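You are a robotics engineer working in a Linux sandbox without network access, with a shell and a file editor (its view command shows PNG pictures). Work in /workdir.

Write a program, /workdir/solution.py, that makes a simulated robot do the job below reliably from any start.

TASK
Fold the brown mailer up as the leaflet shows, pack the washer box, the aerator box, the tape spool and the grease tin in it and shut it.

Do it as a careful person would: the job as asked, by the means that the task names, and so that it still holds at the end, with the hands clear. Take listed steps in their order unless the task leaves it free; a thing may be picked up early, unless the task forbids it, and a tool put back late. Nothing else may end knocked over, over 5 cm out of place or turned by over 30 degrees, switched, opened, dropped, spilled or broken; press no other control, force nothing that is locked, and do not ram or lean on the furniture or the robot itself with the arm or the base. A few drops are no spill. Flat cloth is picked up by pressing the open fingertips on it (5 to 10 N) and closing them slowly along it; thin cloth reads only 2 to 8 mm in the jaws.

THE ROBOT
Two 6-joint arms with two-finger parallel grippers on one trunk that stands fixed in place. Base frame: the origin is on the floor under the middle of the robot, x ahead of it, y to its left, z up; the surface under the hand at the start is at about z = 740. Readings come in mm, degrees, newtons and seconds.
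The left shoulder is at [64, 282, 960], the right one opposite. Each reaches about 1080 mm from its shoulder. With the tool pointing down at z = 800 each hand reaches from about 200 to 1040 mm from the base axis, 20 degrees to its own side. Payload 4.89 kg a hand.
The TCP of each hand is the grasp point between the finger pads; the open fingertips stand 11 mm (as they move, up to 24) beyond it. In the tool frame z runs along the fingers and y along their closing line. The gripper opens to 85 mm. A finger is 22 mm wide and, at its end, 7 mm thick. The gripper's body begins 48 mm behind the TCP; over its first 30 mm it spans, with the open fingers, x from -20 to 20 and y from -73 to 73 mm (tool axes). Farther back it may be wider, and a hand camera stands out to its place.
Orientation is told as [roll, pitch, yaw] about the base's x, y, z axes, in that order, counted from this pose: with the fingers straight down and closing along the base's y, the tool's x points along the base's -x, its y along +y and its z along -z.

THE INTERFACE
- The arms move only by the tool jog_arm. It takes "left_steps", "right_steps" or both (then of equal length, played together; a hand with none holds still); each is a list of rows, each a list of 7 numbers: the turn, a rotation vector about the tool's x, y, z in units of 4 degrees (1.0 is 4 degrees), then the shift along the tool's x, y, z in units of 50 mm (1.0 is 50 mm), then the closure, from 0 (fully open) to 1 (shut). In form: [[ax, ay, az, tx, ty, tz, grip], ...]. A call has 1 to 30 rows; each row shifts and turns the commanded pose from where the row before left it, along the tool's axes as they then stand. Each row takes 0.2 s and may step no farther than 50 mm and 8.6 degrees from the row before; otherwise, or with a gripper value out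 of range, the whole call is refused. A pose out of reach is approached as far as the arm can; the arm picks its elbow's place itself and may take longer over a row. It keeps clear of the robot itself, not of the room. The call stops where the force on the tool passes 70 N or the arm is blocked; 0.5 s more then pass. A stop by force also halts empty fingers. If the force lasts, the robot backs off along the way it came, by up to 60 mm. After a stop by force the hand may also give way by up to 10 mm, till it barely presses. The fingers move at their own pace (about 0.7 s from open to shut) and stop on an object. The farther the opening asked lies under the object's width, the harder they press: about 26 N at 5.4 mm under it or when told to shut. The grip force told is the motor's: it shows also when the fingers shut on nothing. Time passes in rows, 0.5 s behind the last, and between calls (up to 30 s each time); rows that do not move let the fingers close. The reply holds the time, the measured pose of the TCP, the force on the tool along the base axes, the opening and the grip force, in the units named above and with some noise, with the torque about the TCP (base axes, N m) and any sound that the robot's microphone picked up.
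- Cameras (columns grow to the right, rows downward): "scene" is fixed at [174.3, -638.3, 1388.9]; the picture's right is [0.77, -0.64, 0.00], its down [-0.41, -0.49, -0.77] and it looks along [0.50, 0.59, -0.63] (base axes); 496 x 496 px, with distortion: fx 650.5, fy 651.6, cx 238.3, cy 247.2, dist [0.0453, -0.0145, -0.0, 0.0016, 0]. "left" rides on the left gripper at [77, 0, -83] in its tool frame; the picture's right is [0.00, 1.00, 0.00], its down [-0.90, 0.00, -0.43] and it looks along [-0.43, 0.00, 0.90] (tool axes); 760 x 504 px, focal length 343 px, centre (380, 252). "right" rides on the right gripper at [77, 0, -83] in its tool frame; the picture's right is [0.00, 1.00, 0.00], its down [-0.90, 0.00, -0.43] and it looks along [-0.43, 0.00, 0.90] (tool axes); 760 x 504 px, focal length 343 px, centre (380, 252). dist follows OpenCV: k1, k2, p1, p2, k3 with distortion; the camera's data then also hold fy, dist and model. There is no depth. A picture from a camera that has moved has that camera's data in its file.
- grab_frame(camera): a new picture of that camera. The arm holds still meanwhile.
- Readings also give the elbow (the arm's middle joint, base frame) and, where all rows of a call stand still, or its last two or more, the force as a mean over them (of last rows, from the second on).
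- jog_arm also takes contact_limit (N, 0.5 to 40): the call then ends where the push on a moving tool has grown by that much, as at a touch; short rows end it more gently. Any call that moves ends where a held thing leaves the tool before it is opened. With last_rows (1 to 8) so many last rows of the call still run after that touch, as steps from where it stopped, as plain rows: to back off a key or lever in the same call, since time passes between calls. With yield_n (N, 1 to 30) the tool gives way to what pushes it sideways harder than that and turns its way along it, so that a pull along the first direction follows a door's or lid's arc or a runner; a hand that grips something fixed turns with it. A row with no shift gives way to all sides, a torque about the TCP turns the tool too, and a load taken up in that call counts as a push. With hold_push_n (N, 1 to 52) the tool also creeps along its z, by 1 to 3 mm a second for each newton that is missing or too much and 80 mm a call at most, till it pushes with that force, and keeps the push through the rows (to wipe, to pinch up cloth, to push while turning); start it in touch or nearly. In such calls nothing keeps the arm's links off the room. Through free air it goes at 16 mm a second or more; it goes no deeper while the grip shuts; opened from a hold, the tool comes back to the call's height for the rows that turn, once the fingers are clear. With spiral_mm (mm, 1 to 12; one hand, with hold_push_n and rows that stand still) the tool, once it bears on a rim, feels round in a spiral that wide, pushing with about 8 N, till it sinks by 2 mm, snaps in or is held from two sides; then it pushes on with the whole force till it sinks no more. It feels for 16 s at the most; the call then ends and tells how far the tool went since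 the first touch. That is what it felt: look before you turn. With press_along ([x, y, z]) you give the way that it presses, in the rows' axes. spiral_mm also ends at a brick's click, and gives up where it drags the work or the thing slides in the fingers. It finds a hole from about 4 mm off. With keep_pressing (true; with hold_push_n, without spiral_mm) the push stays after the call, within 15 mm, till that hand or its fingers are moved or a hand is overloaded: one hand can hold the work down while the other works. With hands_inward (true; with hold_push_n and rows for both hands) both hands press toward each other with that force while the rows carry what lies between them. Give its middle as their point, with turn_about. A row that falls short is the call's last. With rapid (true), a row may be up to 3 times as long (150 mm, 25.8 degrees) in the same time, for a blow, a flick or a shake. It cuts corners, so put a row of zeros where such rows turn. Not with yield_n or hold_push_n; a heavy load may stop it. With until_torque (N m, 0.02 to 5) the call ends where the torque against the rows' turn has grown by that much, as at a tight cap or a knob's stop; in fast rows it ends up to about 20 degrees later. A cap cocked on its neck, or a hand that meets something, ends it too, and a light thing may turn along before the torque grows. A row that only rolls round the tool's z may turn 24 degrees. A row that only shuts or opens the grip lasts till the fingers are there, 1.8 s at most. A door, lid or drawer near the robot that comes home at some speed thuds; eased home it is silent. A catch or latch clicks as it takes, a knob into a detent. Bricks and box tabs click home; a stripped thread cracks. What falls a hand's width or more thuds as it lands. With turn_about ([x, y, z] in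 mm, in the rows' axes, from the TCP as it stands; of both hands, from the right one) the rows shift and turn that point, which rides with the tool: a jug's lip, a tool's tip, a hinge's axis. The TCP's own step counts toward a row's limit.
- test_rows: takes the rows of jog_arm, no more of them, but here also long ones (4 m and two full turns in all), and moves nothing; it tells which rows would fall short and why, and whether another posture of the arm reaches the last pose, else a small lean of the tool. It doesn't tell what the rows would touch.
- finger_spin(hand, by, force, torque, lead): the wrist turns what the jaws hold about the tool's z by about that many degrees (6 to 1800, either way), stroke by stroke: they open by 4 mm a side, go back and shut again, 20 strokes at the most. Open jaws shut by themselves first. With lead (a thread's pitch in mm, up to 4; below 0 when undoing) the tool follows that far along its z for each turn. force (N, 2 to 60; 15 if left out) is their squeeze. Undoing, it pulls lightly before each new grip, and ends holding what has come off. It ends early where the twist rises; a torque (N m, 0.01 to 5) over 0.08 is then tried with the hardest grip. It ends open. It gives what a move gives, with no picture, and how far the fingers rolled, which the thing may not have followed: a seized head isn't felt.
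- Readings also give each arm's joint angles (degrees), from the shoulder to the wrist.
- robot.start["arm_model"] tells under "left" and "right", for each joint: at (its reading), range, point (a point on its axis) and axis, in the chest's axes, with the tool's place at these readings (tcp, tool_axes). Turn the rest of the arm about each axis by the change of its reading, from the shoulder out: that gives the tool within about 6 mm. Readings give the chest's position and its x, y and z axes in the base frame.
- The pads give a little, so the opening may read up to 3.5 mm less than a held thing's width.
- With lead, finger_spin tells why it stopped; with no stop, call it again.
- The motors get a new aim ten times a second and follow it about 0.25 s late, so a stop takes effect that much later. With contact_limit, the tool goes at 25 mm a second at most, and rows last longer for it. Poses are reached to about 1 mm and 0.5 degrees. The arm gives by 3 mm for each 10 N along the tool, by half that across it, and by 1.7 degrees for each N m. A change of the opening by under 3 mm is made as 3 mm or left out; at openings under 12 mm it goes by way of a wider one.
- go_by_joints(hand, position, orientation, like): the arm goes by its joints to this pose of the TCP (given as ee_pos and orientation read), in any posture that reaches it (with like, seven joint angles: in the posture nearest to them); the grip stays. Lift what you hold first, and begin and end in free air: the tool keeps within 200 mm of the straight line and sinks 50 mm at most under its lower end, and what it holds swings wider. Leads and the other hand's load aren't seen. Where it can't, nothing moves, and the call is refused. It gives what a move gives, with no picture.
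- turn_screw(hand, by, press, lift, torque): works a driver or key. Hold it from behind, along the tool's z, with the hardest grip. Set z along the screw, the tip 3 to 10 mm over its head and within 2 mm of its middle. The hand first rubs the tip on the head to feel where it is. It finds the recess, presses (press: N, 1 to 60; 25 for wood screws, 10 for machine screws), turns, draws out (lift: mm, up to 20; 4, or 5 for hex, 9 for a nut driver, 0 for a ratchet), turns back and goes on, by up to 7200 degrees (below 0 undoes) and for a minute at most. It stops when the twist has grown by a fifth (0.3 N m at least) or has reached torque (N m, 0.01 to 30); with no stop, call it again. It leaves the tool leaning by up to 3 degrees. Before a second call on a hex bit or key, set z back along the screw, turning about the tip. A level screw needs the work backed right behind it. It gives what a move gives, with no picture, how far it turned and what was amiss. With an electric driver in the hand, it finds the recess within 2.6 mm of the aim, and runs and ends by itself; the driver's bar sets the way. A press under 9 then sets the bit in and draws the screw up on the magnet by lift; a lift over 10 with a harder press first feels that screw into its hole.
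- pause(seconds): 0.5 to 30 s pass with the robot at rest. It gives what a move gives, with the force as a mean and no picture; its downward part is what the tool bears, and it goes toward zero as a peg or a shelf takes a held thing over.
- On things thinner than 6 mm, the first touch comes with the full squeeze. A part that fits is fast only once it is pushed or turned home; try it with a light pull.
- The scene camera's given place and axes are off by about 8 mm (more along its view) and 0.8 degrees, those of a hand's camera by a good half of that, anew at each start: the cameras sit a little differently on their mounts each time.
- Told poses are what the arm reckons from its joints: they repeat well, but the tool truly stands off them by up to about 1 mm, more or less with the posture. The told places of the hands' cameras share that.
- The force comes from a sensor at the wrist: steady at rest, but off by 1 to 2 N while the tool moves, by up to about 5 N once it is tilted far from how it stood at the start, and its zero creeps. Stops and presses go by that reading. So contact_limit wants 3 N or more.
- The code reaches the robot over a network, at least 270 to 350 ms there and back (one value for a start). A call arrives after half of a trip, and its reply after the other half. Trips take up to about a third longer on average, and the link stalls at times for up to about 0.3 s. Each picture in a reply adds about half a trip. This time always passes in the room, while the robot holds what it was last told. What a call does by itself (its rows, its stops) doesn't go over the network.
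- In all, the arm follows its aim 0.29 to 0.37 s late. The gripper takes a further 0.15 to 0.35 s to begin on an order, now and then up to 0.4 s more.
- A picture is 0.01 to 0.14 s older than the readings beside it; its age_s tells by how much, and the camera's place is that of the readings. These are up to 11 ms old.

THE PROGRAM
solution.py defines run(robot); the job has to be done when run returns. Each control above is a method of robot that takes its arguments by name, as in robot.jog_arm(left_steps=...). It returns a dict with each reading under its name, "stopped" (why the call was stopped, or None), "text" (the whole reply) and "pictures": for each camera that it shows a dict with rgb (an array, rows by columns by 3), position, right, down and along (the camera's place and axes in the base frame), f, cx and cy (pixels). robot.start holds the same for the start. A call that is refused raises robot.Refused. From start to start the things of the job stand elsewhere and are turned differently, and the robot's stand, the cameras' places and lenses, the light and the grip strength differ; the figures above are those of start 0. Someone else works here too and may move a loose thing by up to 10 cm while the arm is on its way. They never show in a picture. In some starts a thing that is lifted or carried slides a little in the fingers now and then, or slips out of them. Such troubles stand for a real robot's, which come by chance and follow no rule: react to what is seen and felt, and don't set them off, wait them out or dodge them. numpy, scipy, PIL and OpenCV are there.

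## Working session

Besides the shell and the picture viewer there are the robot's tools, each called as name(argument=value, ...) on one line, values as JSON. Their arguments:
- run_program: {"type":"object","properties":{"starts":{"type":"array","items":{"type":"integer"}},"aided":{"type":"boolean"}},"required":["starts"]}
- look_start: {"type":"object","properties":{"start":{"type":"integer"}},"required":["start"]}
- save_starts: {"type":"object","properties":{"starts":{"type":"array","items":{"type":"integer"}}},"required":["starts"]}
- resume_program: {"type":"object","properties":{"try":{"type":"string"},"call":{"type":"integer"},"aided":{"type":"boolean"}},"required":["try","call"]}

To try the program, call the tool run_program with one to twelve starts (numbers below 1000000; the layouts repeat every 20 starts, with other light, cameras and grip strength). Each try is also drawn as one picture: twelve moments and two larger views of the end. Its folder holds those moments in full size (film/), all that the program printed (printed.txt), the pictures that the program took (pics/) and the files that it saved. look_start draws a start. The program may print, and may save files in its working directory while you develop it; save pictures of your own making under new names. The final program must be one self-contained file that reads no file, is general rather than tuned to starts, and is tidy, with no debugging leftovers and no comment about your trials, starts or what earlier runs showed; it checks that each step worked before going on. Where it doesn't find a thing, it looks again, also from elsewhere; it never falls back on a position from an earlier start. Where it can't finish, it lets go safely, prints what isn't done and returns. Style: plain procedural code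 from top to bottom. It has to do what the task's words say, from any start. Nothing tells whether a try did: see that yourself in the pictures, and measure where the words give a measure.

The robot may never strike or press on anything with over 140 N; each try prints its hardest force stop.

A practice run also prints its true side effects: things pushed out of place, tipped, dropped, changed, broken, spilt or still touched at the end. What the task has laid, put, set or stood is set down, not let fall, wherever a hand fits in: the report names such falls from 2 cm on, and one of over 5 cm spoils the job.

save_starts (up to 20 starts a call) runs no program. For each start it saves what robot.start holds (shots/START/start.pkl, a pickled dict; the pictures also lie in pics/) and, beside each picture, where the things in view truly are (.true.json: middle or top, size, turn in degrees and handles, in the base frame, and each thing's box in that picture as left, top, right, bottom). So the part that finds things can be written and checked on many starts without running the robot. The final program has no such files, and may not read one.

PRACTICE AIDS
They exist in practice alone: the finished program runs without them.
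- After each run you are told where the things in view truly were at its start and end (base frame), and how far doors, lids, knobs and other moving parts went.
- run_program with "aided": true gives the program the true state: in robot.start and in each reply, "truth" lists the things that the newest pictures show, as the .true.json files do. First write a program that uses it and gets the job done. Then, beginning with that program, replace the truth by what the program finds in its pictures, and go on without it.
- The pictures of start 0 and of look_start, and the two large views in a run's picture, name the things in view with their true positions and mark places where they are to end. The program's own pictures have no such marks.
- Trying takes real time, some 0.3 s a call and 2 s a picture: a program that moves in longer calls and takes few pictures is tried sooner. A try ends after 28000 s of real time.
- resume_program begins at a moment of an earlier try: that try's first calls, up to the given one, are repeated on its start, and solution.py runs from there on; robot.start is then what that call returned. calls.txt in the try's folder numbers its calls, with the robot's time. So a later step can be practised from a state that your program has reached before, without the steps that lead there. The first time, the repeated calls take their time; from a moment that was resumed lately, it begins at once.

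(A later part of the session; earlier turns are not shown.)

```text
truly, at the start (base frame, mm): brown mailer middle [542.0, 30.0, 741.0], turned 125.0 degrees; washer box middle [525.0, 336.0, 749.0], turned 104.0 degrees; brown mailer inside top [539.0, 27.0, 743.0], turned 125.0 degrees; aerator box middle [424.0, -352.0, 749.0], turned -123.0 degrees; tape spool middle [399.0, 278.0, 748.0], turned -19.0 degrees; grease tin middle [591.0, -259.0, 748.0], turned -134.0 degrees; brown mailer right front ear middle [550.0, 169.0, 741.0], turned to -0.0 degrees (shut 90.0, open 0.0); brown mailer front wall middle [614.0, 80.0, 741.0], turned to 0.0 degrees (shut 90.0, open 0.0); brown mailer right wall top middle [454.0, 157.0, 741.0], turned to 0.0 degrees (shut 90.0, open 0.0); brown mailer right outer wall middle [474.0, 128.0, 741.0], turned to -0.0 degrees (shut 90.0, open 0.0); brown mailer right inner wall middle [434.0, 185.0, 741.0], turned to 0.0 degrees (shut 90.0, open 0.0); brown mailer left inner wall middle [650.0, -126.0, 741.0], turned to 0.0 degrees (shut 90.0, open 0.0); brown mailer left wall top middle [630.0, -98.0, 741.0], turned to 0.0 degrees (shut 90.0, open 0.0); brown mailer left back ear middle [534.0, -110.0, 741.0], turned to 0.0 degrees (shut 90.0, open 0.0); brown mailer left outer wall middle [610.0, -69.0, 741.0], turned to -0.0 degrees (shut 90.0, open 0.0); brown mailer left lid wing middle [456.0, -152.0, 741.0], turned to 0.0 degrees (shut 90.0, open 0.0)
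truly, at the end (base frame, mm): brown mailer middle [501.0, -1.0, 741.0], turned -114.0 degrees; brown mailer right wall top middle [467.0, -79.0, 804.0], turned to 93.3 degrees (shut 90.0, open 0.0); brown mailer left wall top middle [535.0, 77.0, 804.0], turned to 92.4 degrees (shut 90.0, open 0.0); brown mailer right outer wall middle [465.0, -82.0, 773.0], turned to 89.6 degrees (shut 90.0, open 0.0); brown mailer left outer wall middle [536.0, 80.0, 773.0], turned to 89.6 degrees (shut 90.0, open 0.0); brown mailer right lid wing middle [472.0, -71.0, 779.0], turned to 93.6 degrees (shut 90.0, open 0.0); brown mailer right inner wall middle [468.0, -76.0, 773.0], turned to 86.0 degrees (shut 90.0, open 0.0); brown mailer left lid wing middle [532.0, 67.0, 779.0], turned to 94.1 degrees (shut 90.0, open 0.0)
truly, parts that move: brown mailer right front ear turns from 90 (shut) to 0 (open) degrees: -0 at the start, -0 to 146 on the way, 89.5 at the end; brown mailer front wall turns from 90 (shut) to 0 (open) degrees: 0 at the start, -3.4 to 130.8 on the way, 89.3 at the end; brown mailer right wall top turns from 90 (shut) to 0 (open) degrees: 0 at the start, 0 to 99.4 on the way, 93.3 at the end; brown mailer right outer wall turns from 90 (shut) to 0 (open) degrees: -0 at the start, -0 to 90.4 on the way, 89.6 at the end; brown mailer right inner wall turns from 90 (shut) to 0 (open) degrees: 0 at the start, 0 to 109.2 on the way, 86 at the end; brown mailer left inner wall turns from 90 (shut) to 0 (open) degrees: 0 at the start, 0 to 108.3 on the way, 87 at the end; brown mailer left wall top turns from 90 (shut) to 0 (open) degrees: 0 at the start, 0 to 99.5 on the way, 92.4 at the end; brown mailer left back ear turns from 90 (shut) to 0 (open) degrees: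 0 at the start, -27.9 to 146.8 on the way, 89.5 at the end
The mailer is folded, packed and shut.

start 107: the program ran to its end; ended at 829 s after 342 calls; force stops 0; side effects: none; picture: runs/044_start107/film.png
truly, at the start (base frame, mm): brown mailer middle [738.0, 195.0, 741.0], turned 45.0 degrees; washer box middle [648.0, 547.0, 749.0], turned 127.0 degrees; brown mailer inside top [735.0, 198.0, 743.0], turned 45.0 degrees; aerator box middle [798.0, -259.0, 749.0], turned 28.0 degrees; tape spool middle [878.0, 454.0, 748.0], turned 77.0 degrees; grease tin middle [690.0, -76.0, 748.0], turned -41.0 degrees; brown mailer tuck flap middle [555.0, 376.0, 741.0], turned to -0.0 degrees (shut 90.0, open 0.0); brown mailer lid middle [614.0, 318.0, 741.0], turned to -0.0 degrees (shut 90.0, open 0.0); brown mailer left inner wall middle [605.0, 61.0, 741.0], turned to 0.0 degrees (shut 90.0, open 0.0); brown mailer left lid wing middle [543.0, 247.0, 741.0], turned to 0.0 degrees (shut 90.0, open 0.0); brown mailer right lid wing middle [684.0, 390.0, 741.0], turned to 0.0 degrees (shut 90.0, open 0.0); brown mailer left wall top middle [629.0, 85.0, 741.0], turned to 0.0 degrees (shut 90.0, open 0.0); brown mailer back wall middle [675.0, 257.0, 741.0], turned to -0.0 degrees (shut 90.0, open 0.0); brown mailer left outer wall middle [653.0, 110.0, 741.0], turned to -0.0 degrees (shut 90.0, open 0.0); brown mailer left front ear middle [722.0, 56.0, 741.0], turned to -0.0 degrees (shut 90.0, open 0.0); brown mailer left back ear middle [599.0, 178.0, 741.0], turned to 0.0 degrees (shut 90.0, open 0.0)
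truly, at the end (base frame, mm): brown mailer right wall top middle [535.0, -84.0, 804.0], turned to 91.8 degrees (shut 90.0, open 0.0); brown mailer right outer wall middle [533.0, -87.0, 773.0], turned to 89.6 degrees (shut 90.0, open 0.0); brown mailer left wall top middle [604.0, 71.0, 805.0], turned to 89.0 degrees (shut 90.0, open 0.0); brown mailer right inner wall middle [536.0, -81.0, 773.0], turned to 87.6 degrees (shut 90.0, open 0.0); brown mailer right lid wing middle [540.0, -75.0, 779.0], turned to 95.4 degrees (shut 90.0, open 0.0); brown mailer left outer wall middle [605.0, 75.0, 773.0], turned to 89.6 degrees (shut 90.0, open 0.0); brown mailer left lid wing middle [601.0, 63.0, 779.0], turned to 91.2 degrees (shut 90.0, open 0.0)
truly, parts that move: brown mailer tuck flap turns from 90 (shut) to 0 (open) degrees: -0 at the start, -0.7 to 116.5 on the way, 88.3 at the end; brown mailer lid turns from 90 (shut) to 0 (open) degrees: -0 at the start, -4.2 to 91.3 on the way, 91.3 at the end; brown mailer left inner wall turns from 90 (shut) to 0 (open) degrees: 0 at the start, 0 to 109.7 on the way, 90.3 at the end; brown mailer left lid wing turns from 90 (shut) to 0 (open) degrees: 0 at the start, -0.2 to 157.3 on the way, 91.2 at the end; brown mailer right lid wing turns from 90 (shut) to 0 (open) degrees: 0 at the start, 0 to 163.7 on the way, 95.4 at the end; brown mailer left wall top turns from 90 (shut) to 0 (open) degrees: 0 at the start, 0 to 99.5 on the way, 89 at the end; brown mailer back wall turns from 90 (shut) to 0 (open) degrees: -0 at the start, -0 to 145.7 on the way, 91.2 at the end; brown mailer left outer wall turns from 90 (shut) to 0 (open) degrees: -0 at the start, -0.1 to 90.4 on the way, 89.6 at the end
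The mailer is folded, packed and shut.

start 112: the program ran to its end; ended at 787 s after 315 calls; force stops 0; side effects: none; picture: runs/044_start112/film.png
truly, at the start (base frame, mm): brown mailer middle [504.0, 53.0, 741.0], turned -102.0 degrees; washer box middle [623.0, 362.0, 749.0], turned -78.0 degrees; brown mailer inside top [508.0, 52.0, 743.0], turned -102.0 degrees; aerator box middle [555.0, -181.0, 749.0], turned -151.0 degrees; tape spool middle [444.0, 403.0, 748.0], turned -138.0 degrees; grease tin middle [673.0, -170.0, 748.0], turned -132.0 degrees; brown mailer left inner wall middle [544.0, 238.0, 741.0], turned to 0.0 degrees (shut 90.0, open 0.0); brown mailer right lid wing middle [654.0, -81.0, 741.0], turned to 0.0 degrees (shut 90.0, open 0.0); brown mailer right back ear middle [566.0, -72.0, 741.0], turned to 0.0 degrees (shut 90.0, open 0.0); brown mailer left wall top middle [537.0, 205.0, 741.0], turned to 0.0 degrees (shut 90.0, open 0.0); brown mailer left back ear middle [612.0, 143.0, 741.0], turned to 0.0 degrees (shut 90.0, open 0.0); brown mailer lid middle [675.0, 17.0, 741.0], turned to -0.0 degrees (shut 90.0, open 0.0); brown mailer right wall top middle [472.0, -98.0, 741.0], turned to 0.0 degrees (shut 90.0, open 0.0); brown mailer right inner wall middle [464.0, -132.0, 741.0], turned to 0.0 degrees (shut 90.0, open 0.0); brown mailer right outer wall middle [479.0, -64.0, 741.0], turned to -0.0 degrees (shut 90.0, open 0.0); brown mailer left outer wall middle [529.0, 171.0, 741.0], turned to -0.0 degrees (shut 90.0, open 0.0)
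truly, at the end (base frame, mm): brown mailer right wall top middle [470.0, -82.0, 804.0], turned to 93.4 degrees (shut 90.0, open 0.0); brown mailer left wall top middle [537.0, 75.0, 805.0], turned to 89.9 degrees (shut 90.0, open 0.0); brown mailer right outer wall middle [468.0, -85.0, 773.0], turned to 89.6 degrees (shut 90.0, open 0.0); brown mailer right inner wall middle [471.0, -78.0, 773.0], turned to 85.9 degrees (shut 90.0, open 0.0); brown mailer right lid wing middle [475.0, -73.0, 779.0], turned to 95.0 degrees (shut 90.0, open 0.0); brown mailer left outer wall middle [538.0, 78.0, 773.0], turned to 89.6 degrees (shut 90.0, open 0.0); brown mailer left lid wing middle [534.0, 65.0, 779.0], turned to 94.4 degrees (shut 90.0, open 0.0)
truly, parts that move: brown mailer left inner wall turns from 90 (shut) to 0 (open) degrees: 0 at the start, 0 to 108.4 on the way, 89.5 at the end; brown mailer right lid wing turns from 90 (shut) to 0 (open) degrees: 0 at the start, 0 to 163.2 on the way, 95 at the end; brown mailer right back ear turns from 90 (shut) to 0 (open) degrees: 0 at the start, -24.2 to 150.3 on the way, 89.5 at the end; brown mailer left wall top turns from 90 (shut) to 0 (open) degrees: 0 at the start, 0 to 99.4 on the way, 89.9 at the end; brown mailer left back ear turns from 90 (shut) to 0 (open) degrees: 0 at the start, -24.2 to 144.7 on the way, 89.5 at the end; brown mailer lid turns from 90 (shut) to 0 (open) degrees: -0 at the start, -2.6 to 91.3 on the way, 91.3 at the end; brown mailer right wall top turns from 90 (shut) to 0 (open) degrees: 0 at the start, 0 to 99.2 on the way, 93.4 at the end; brown mailer right inner wall turns from 90 (shut) to 0 (open) degrees: 0 at the start, 0 to 109.5 on the way, 85.9 at the end
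The mailer is folded, packed and shut.

start 113: the program ran to its end; ended at 773 s after 316 calls; force stops 0; side effects: none; picture: runs/044_start113/film.png
truly, at the start (base frame, mm): brown mailer middle [619.0, -80.0, 741.0], turned -70.0 degrees; washer box middle [900.0, 285.0, 749.0], turned -46.0 degrees; brown mailer inside top [623.0, -79.0, 743.0], turned -70.0 degrees; aerator box middle [514.0, -317.0, 749.0], turned -61.0 degrees; tape spool middle [577.0, 262.0, 748.0], turned -175.0 degrees; grease tin middle [487.0, -392.0, 748.0], turned -83.0 degrees; brown mailer right front ear middle [574.0, -213.0, 741.0], turned to -0.0 degrees (shut 90.0, open 0.0); brown mailer left inner wall middle [555.0, 98.0, 741.0], turned to 0.0 degrees (shut 90.0, open 0.0); brown mailer left wall top middle [567.0, 66.0, 741.0], turned to 0.0 degrees (shut 90.0, open 0.0); brown mailer right inner wall middle [682.0, -258.0, 741.0], turned to 0.0 degrees (shut 90.0, open 0.0); brown mailer right wall top middle [671.0, -226.0, 741.0], turned to 0.0 degrees (shut 90.0, open 0.0); brown mailer left outer wall middle [579.0, 33.0, 741.0], turned to -0.0 degrees (shut 90.0, open 0.0); brown mailer right outer wall middle [659.0, -193.0, 741.0], turned to -0.0 degrees (shut 90.0, open 0.0); brown mailer front wall middle [536.0, -110.0, 741.0], turned to 0.0 degrees (shut 90.0, open 0.0); brown mailer left back ear middle [664.0, 53.0, 741.0], turned to 0.0 degrees (shut 90.0, open 0.0); brown mailer left front ear middle [500.0, -6.0, 741.0], turned to -0.0 degrees (shut 90.0, open 0.0)
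truly, at the end (base frame, mm): brown mailer left wall top middle [545.0, 85.0, 804.0], turned to 92.8 degrees (shut 90.0, open 0.0); brown mailer right wall top middle [478.0, -71.0, 805.0], turned to 89.4 degrees (shut 90.0, open 0.0); brown mailer left outer wall middle [547.0, 88.0, 773.0], turned to 89.6 degrees (shut 90.0, open 0.0); brown mailer left lid wing middle [542.0, 76.0, 779.0], turned to 93.6 degrees (shut 90.0, open 0.0); brown mailer right outer wall middle [477.0, -74.0, 773.0], turned to 89.6 degrees (shut 90.0, open 0.0); brown mailer right inner wall middle [480.0, -68.0, 774.0], turned to 90.0 degrees (shut 90.0, open 0.0); brown mailer right lid wing middle [483.0, -63.0, 779.0], turned to 94.0 degrees (shut 90.0, open 0.0)
truly, parts that move: brown mailer right front ear turns from 90 (shut) to 0 (open) degrees: -0 at the start, -0 to 141.9 on the way, 89.5 at the end; brown mailer left inner wall turns from 90 (shut) to 0 (open) degrees: 0 at the start, 0 to 110.5 on the way, 86.5 at the end; brown mailer left wall top turns from 90 (shut) to 0 (open) degrees: 0 at the start, 0 to 99.6 on the way, 92.8 at the end; brown mailer right inner wall turns from 90 (shut) to 0 (open) degrees: 0 at the start, 0 to 109 on the way, 90 at the end; brown mailer right wall top turns from 90 (shut) to 0 (open) degrees: 0 at the start, 0 to 99.3 on the way, 89.4 at the end; brown mailer left outer wall turns from 90 (shut) to 0 (open) degrees: -0 at the start, -0.1 to 90.4 on the way, 89.6 at the end; brown mailer right outer wall turns from 90 (shut) to 0 (open) degrees: -0 at the start, -0 to 90.4 on the way, 89.6 at the end; brown mailer front wall turns from 90 (shut) to 0 (open) degrees: 0 at the start, -3.2 to 130.7 on the way, 89.3 at the end
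The mailer is folded, packed and shut.

start 117: the program ran to its end; ended at 856 s after 353 calls; force stops 2, the hardest at 70 N; side effects: none; picture: runs/044_start117/film.png
truly, at the start (base frame, mm): brown mailer middle [554.0, -9.0, 741.0], turned 160.0 degrees; washer box middle [394.0, 188.0, 749.0], turned 180.0 degrees; brown mailer inside top [553.0, -13.0, 743.0], turned 160.0 degrees; aerator box middle [660.0, -338.0, 749.0], turned 22.0 degrees; tape spool middle [616.0, 230.0, 748.0], turned 29.0 degrees; grease tin middle [489.0, -368.0, 748.0], turned -82.0 degrees; brown mailer left lid wing middle [588.0, -208.0, 741.0], turned to 0.0 degrees (shut 90.0, open 0.0); brown mailer tuck flap middle [466.0, -250.0, 741.0], turned to -0.0 degrees (shut 90.0, open 0.0); brown mailer lid middle [494.0, -173.0, 741.0], turned to -0.0 degrees (shut 90.0, open 0.0); brown mailer left back ear middle [628.0, -128.0, 741.0], turned to 0.0 degrees (shut 90.0, open 0.0); brown mailer front wall middle [584.0, 73.0, 741.0], turned to 0.0 degrees (shut 90.0, open 0.0); brown mailer back wall middle [524.0, -92.0, 741.0], turned to -0.0 degrees (shut 90.0, open 0.0); brown mailer left front ear middle [687.0, 35.0, 741.0], turned to -0.0 degrees (shut 90.0, open 0.0); brown mailer right lid wing middle [400.0, -139.0, 741.0], turned to 0.0 degrees (shut 90.0, open 0.0); brown mailer right front ear middle [481.0, 110.0, 741.0], turned to -0.0 degrees (shut 90.0, open 0.0); brown mailer left outer wall middle [667.0, -50.0, 741.0], turned to -0.0 degrees (shut 90.0, open 0.0)
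truly, at the end (base frame, mm): brown mailer left wall top middle [536.0, 82.0, 804.0], turned to 92.9 degrees (shut 90.0, open 0.0); brown mailer right wall top middle [467.0, -74.0, 804.0], turned to 91.0 degrees (shut 90.0, open 0.0); brown mailer left outer wall middle [537.0, 85.0, 773.0], turned to 89.6 degrees (shut 90.0, open 0.0); brown mailer left inner wall middle [534.0, 79.0, 773.0], turned to 86.4 degrees (shut 90.0, open 0.0); brown mailer left lid wing middle [533.0, 73.0, 779.0], turned to 93.7 degrees (shut 90.0, open 0.0); brown mailer right outer wall middle [466.0, -77.0, 773.0], turned to 89.6 degrees (shut 90.0, open 0.0); brown mailer right inner wall middle [469.0, -70.0, 773.0], turned to 88.3 degrees (shut 90.0, open 0.0); brown mailer right lid wing middle [472.0, -65.0, 779.0], turned to 93.9 degrees (shut 90.0, open 0.0)
truly, parts that move: brown mailer left lid wing turns from 90 (shut) to 0 (open) degrees: 0 at the start, -0.1 to 161.3 on the way, 93.7 at the end; brown mailer tuck flap turns from 90 (shut) to 0 (open) degrees: -0 at the start, -0.4 to 116.3 on the way, 88.3 at the end; brown mailer lid turns from 90 (shut) to 0 (open) degrees: -0 at the start, -3.1 to 91.3 on the way, 91.2 at the end; brown mailer left back ear turns from 90 (shut) to 0 (open) degrees: 0 at the start, -27.8 to 147.5 on the way, 89.5 at the end; brown mailer front wall turns from 90 (shut) to 0 (open) degrees: 0 at the start, -3.6 to 130.1 on the way, 89.2 at the end; brown mailer back wall turns from 90 (shut) to 0 (open) degrees: -0 at the start, -0 to 148.2 on the way, 91.2 at the end; brown mailer left front ear turns from 90 (shut) to 0 (open) degrees: -0 at the start, -0 to 148.8 on the way, 89.5 at the end; brown mailer right lid wing turns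 from 90 (shut) to 0 (open) degrees: 0 at the start, 0 to 161.5 on the way, 93.9 at the end
The mailer is folded, packed and shut.

start 119: the program ran to its end; ended at 844 s after 330 calls; force stops 0; side effects: none; picture: runs/044_start119/film.png
truly, at the start (base frame, mm): brown mailer middle [674.0, 83.0, 741.0], turned 96.0 degrees; washer box middle [577.0, 338.0, 749.0], turned -124.0 degrees; brown mailer inside top [670.0, 82.0, 743.0], turned 96.0 degrees; aerator box middle [570.0, -112.0, 749.0], turned 66.0 degrees; tape spool middle [607.0, 450.0, 748.0], turned 45.0 degrees; grease tin middle [678.0, -216.0, 748.0], turned -86.0 degrees; brown mailer left lid wing middle [512.0, -36.0, 741.0], turned to 0.0 degrees (shut 90.0, open 0.0); brown mailer left back ear middle [600.0, -36.0, 741.0], turned to 0.0 degrees (shut 90.0, open 0.0); brown mailer left inner wall middle [695.0, -105.0, 741.0], turned to 0.0 degrees (shut 90.0, open 0.0); brown mailer left wall top middle [692.0, -71.0, 741.0], turned to 0.0 degrees (shut 90.0, open 0.0); brown mailer left outer wall middle [688.0, -36.0, 741.0], turned to -0.0 degrees (shut 90.0, open 0.0); brown mailer lid middle [501.0, 63.0, 741.0], turned to -0.0 degrees (shut 90.0, open 0.0); brown mailer back wall middle [586.0, 73.0, 741.0], turned to -0.0 degrees (shut 90.0, open 0.0); brown mailer tuck flap middle [419.0, 54.0, 741.0], turned to -0.0 degrees (shut 90.0, open 0.0); brown mailer right inner wall middle [653.0, 271.0, 741.0], turned to 0.0 degrees (shut 90.0, open 0.0); brown mailer left front ear middle [773.0, -17.0, 741.0], turned to -0.0 degrees (shut 90.0, open 0.0)
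truly, at the end (base frame, mm): brown mailer middle [514.0, -2.0, 741.0], turned -114.0 degrees; brown mailer right wall top middle [480.0, -80.0, 804.0], turned to 93.0 degrees (shut 90.0, open 0.0); brown mailer left wall top middle [549.0, 75.0, 804.0], turned to 91.2 degrees (shut 90.0, open 0.0); brown mailer right outer wall middle [479.0, -83.0, 773.0], turned to 89.6 degrees (shut 90.0, open 0.0); brown mailer left outer wall middle [550.0, 78.0, 773.0], turned to 89.6 degrees (shut 90.0, open 0.0); brown mailer right inner wall middle [481.0, -77.0, 773.0], turned to 86.4 degrees (shut 90.0, open 0.0); brown mailer right lid wing middle [485.0, -71.0, 779.0], turned to 95.6 degrees (shut 90.0, open 0.0); brown mailer left inner wall middle [547.0, 72.0, 773.0], turned to 88.2 degrees (shut 90.0, open 0.0); brown mailer left lid wing middle [546.0, 66.0, 779.0], turned to 93.7 degrees (shut 90.0, open 0.0)
truly, parts that move: brown mailer left lid wing turns from 90 (shut) to 0 (open) degrees: 0 at the start, -0.2 to 160.3 on the way, 93.7 at the end; brown mailer left back ear turns from 90 (shut) to 0 (open) degrees: 0 at the start, -24.8 to 144.6 on the way, 89.5 at the end; brown mailer left inner wall turns from 90 (shut) to 0 (open) degrees: 0 at the start, 0 to 108.9 on the way, 88.2 at the end; brown mailer left wall top turns from 90 (shut) to 0 (open) degrees: 0 at the start, 0 to 99.5 on the way, 91.2 at the end; brown mailer left outer wall turns from 90 (shut) to 0 (open) degrees: -0 at the start, -0.1 to 90.4 on the way, 89.6 at the end; brown mailer lid turns from 90 (shut) to 0 (open) degrees: -0 at the start, -3.5 to 91.3 on the way, 91.3 at the end; brown mailer back wall turns from 90 (shut) to 0 (open) degrees: -0 at the start, -0 to 146.8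 on the way, 91.1 at the end; brown mailer tuck flap turns from 90 (shut) to 0 (open) degrees: -0 at the start, -0.9 to 116.7 on the way, 88.3 at the end
The mailer is folded, packed and shut.
```

```bash
cd /workdir; cmp solution.py clean_v1.py && echo same; ls runs | tail -15; ls runs/044_start117; cat runs/044_start117/printed.txt; wc solution.py
```

```text
same
041_start99
042_start88
043_start88
044_start100
044_start101
044_start102
044_start103
044_start104
044_start105
044_start106
044_start107
044_start112
044_start113
044_start117
044_start119
calls.txt
film
film.png
pics
printed.txt
solution.py
The mailer is folded, packed and shut.
 1257  7303 55442 solution.py
```

```bash
cd /workdir; cat mont.py; ls runs/044_start100/film; ls runs/044_start100/pics | tail -20; grep -n -i "stop" runs/044_start117/calls.txt | head -30
```

```text
import sys,numpy as np
from PIL import Image, ImageDraw
def mont(files,cols,out,flip=False,scale=1.0,label=True):
    ims=[]
    for f in files:
        im=Image.open(f).convert('RGB')
        if flip: im=im.rotate(180)
        if scale!=1: im=im.resize((int(im.width*scale),int(im.height*scale)),Image.LANCZOS)
        if label: ImageDraw.Draw(im).text((3,3),f.split('/')[-1],fill=(255,255,0))
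        ims.append(im)
    w=max(i.width for i in ims);h=max(i.height for i in ims)
    rows=(len(ims)+cols-1)//cols
    M=Image.new('RGB',(w*cols,h*rows))
    for k,im in enumerate(ims): M.paste(im,((k%cols)*w,(k//cols)*h))
    M.save(out)
if __name__=='__main__':
    mont(sys.argv[4:],int(sys.argv[1]),'v/a.png',flip=sys.argv[2]=='f',scale=float(sys.argv[3]))
00_0s.png
01_30s.png
02_74s.png
03_97s.png
04_145s.png
05_182s.png
06_266s.png
07_336s.png
08_468s.png
09_580s.png
10_768s.png
11_825s.png
280_right.json
280_right.png
283_right.json
283_right.png
296_right.json
296_right.png
300_left.json
300_left.png
313_left.json
313_left.png
317_right.json
317_right.png
330_right.json
330_right.png
342_right.json
342_right.png
365_left.json
365_left.png
381_left.json
381_left.png
```

```bash
cd /workdir; python3 mont.py 4 n 0.8 runs/044_start*/film/11_*.png; head -30 runs/044_start117/calls.txt; wc -l runs/044_start*/calls.txt
```

```text
1 2.4 s jog_arm
2 2.8 s grab_frame
3 3.3 s grab_frame
4 6.4 s jog_arm
5 6.7 s grab_frame
6 7.4 s grab_frame
7 10.3 s jog_arm
8 13.8 s jog_arm
9 14.1 s grab_frame
10 17.9 s jog_arm
11 18.2 s grab_frame
12 23.4 s jog_arm
13 23.7 s grab_frame
14 27.1 s jog_arm
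15 31.0 s jog_arm
16 31.4 s grab_frame
17 35.1 s jog_arm
18 35.5 s grab_frame
19 40.6 s jog_arm
20 41.0 s grab_frame
21 44.5 s jog_arm
22 48.7 s jog_arm
23 49.1 s grab_frame
24 51.5 s jog_arm
25 53.2 s jog_arm
26 54.6 s jog_arm
27 56.1 s jog_arm
28 57.9 s jog_arm
29 60.2 s jog_arm
30 62.2 s jog_arm
  332 runs/044_start100/calls.txt
  336 runs/044_start101/calls.txt
  332 runs/044_start102/calls.txt
  325 runs/044_start103/calls.txt
  304 runs/044_start104/calls.txt
  327 runs/044_start105/calls.txt
  344 runs/044_start106/calls.txt
  342 runs/044_start107/calls.txt
  315 runs/044_start112/calls.txt
  316 runs/044_start113/calls.txt
  353 runs/044_start117/calls.txt
  330 runs/044_start119/calls.txt
 3956 total
```

View /workdir/v/a.png

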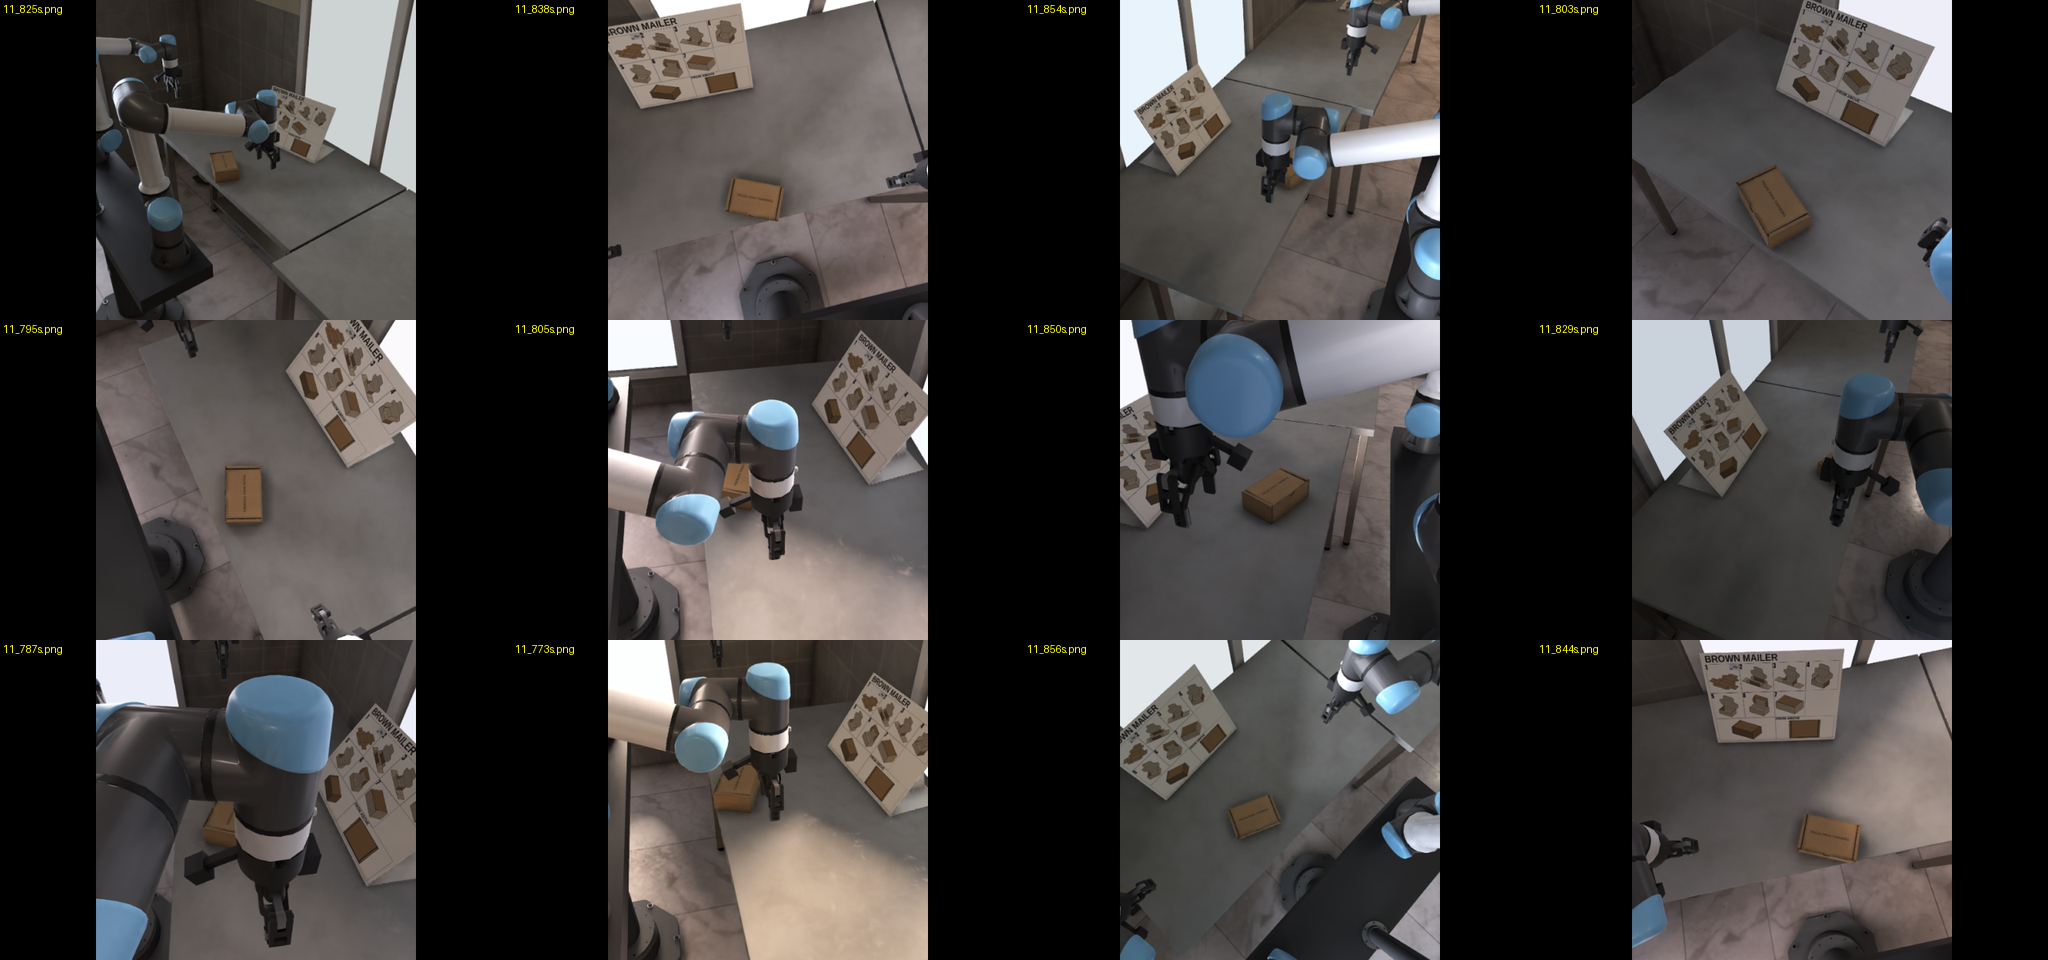

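```bash
cd /workdir; f=""; for d in runs/044_start*; do f="$f $(ls $d/pics/*.png | tail -1)"; done; python3 mont.py 4 n 0.6 $f; echo $f
```

```text
runs/044_start100/pics/381_left.png runs/044_start101/pics/385_left.png runs/044_start102/pics/381_left.png runs/044_start103/pics/373_left.png runs/044_start104/pics/352_left.png runs/044_start105/pics/376_left.png runs/044_start106/pics/394_left.png runs/044_start107/pics/391_left.png runs/044_start112/pics/363_left.png runs/044_start113/pics/363_left.png runs/044_start117/pics/403_left.png runs/044_start119/pics/378_left.png
```

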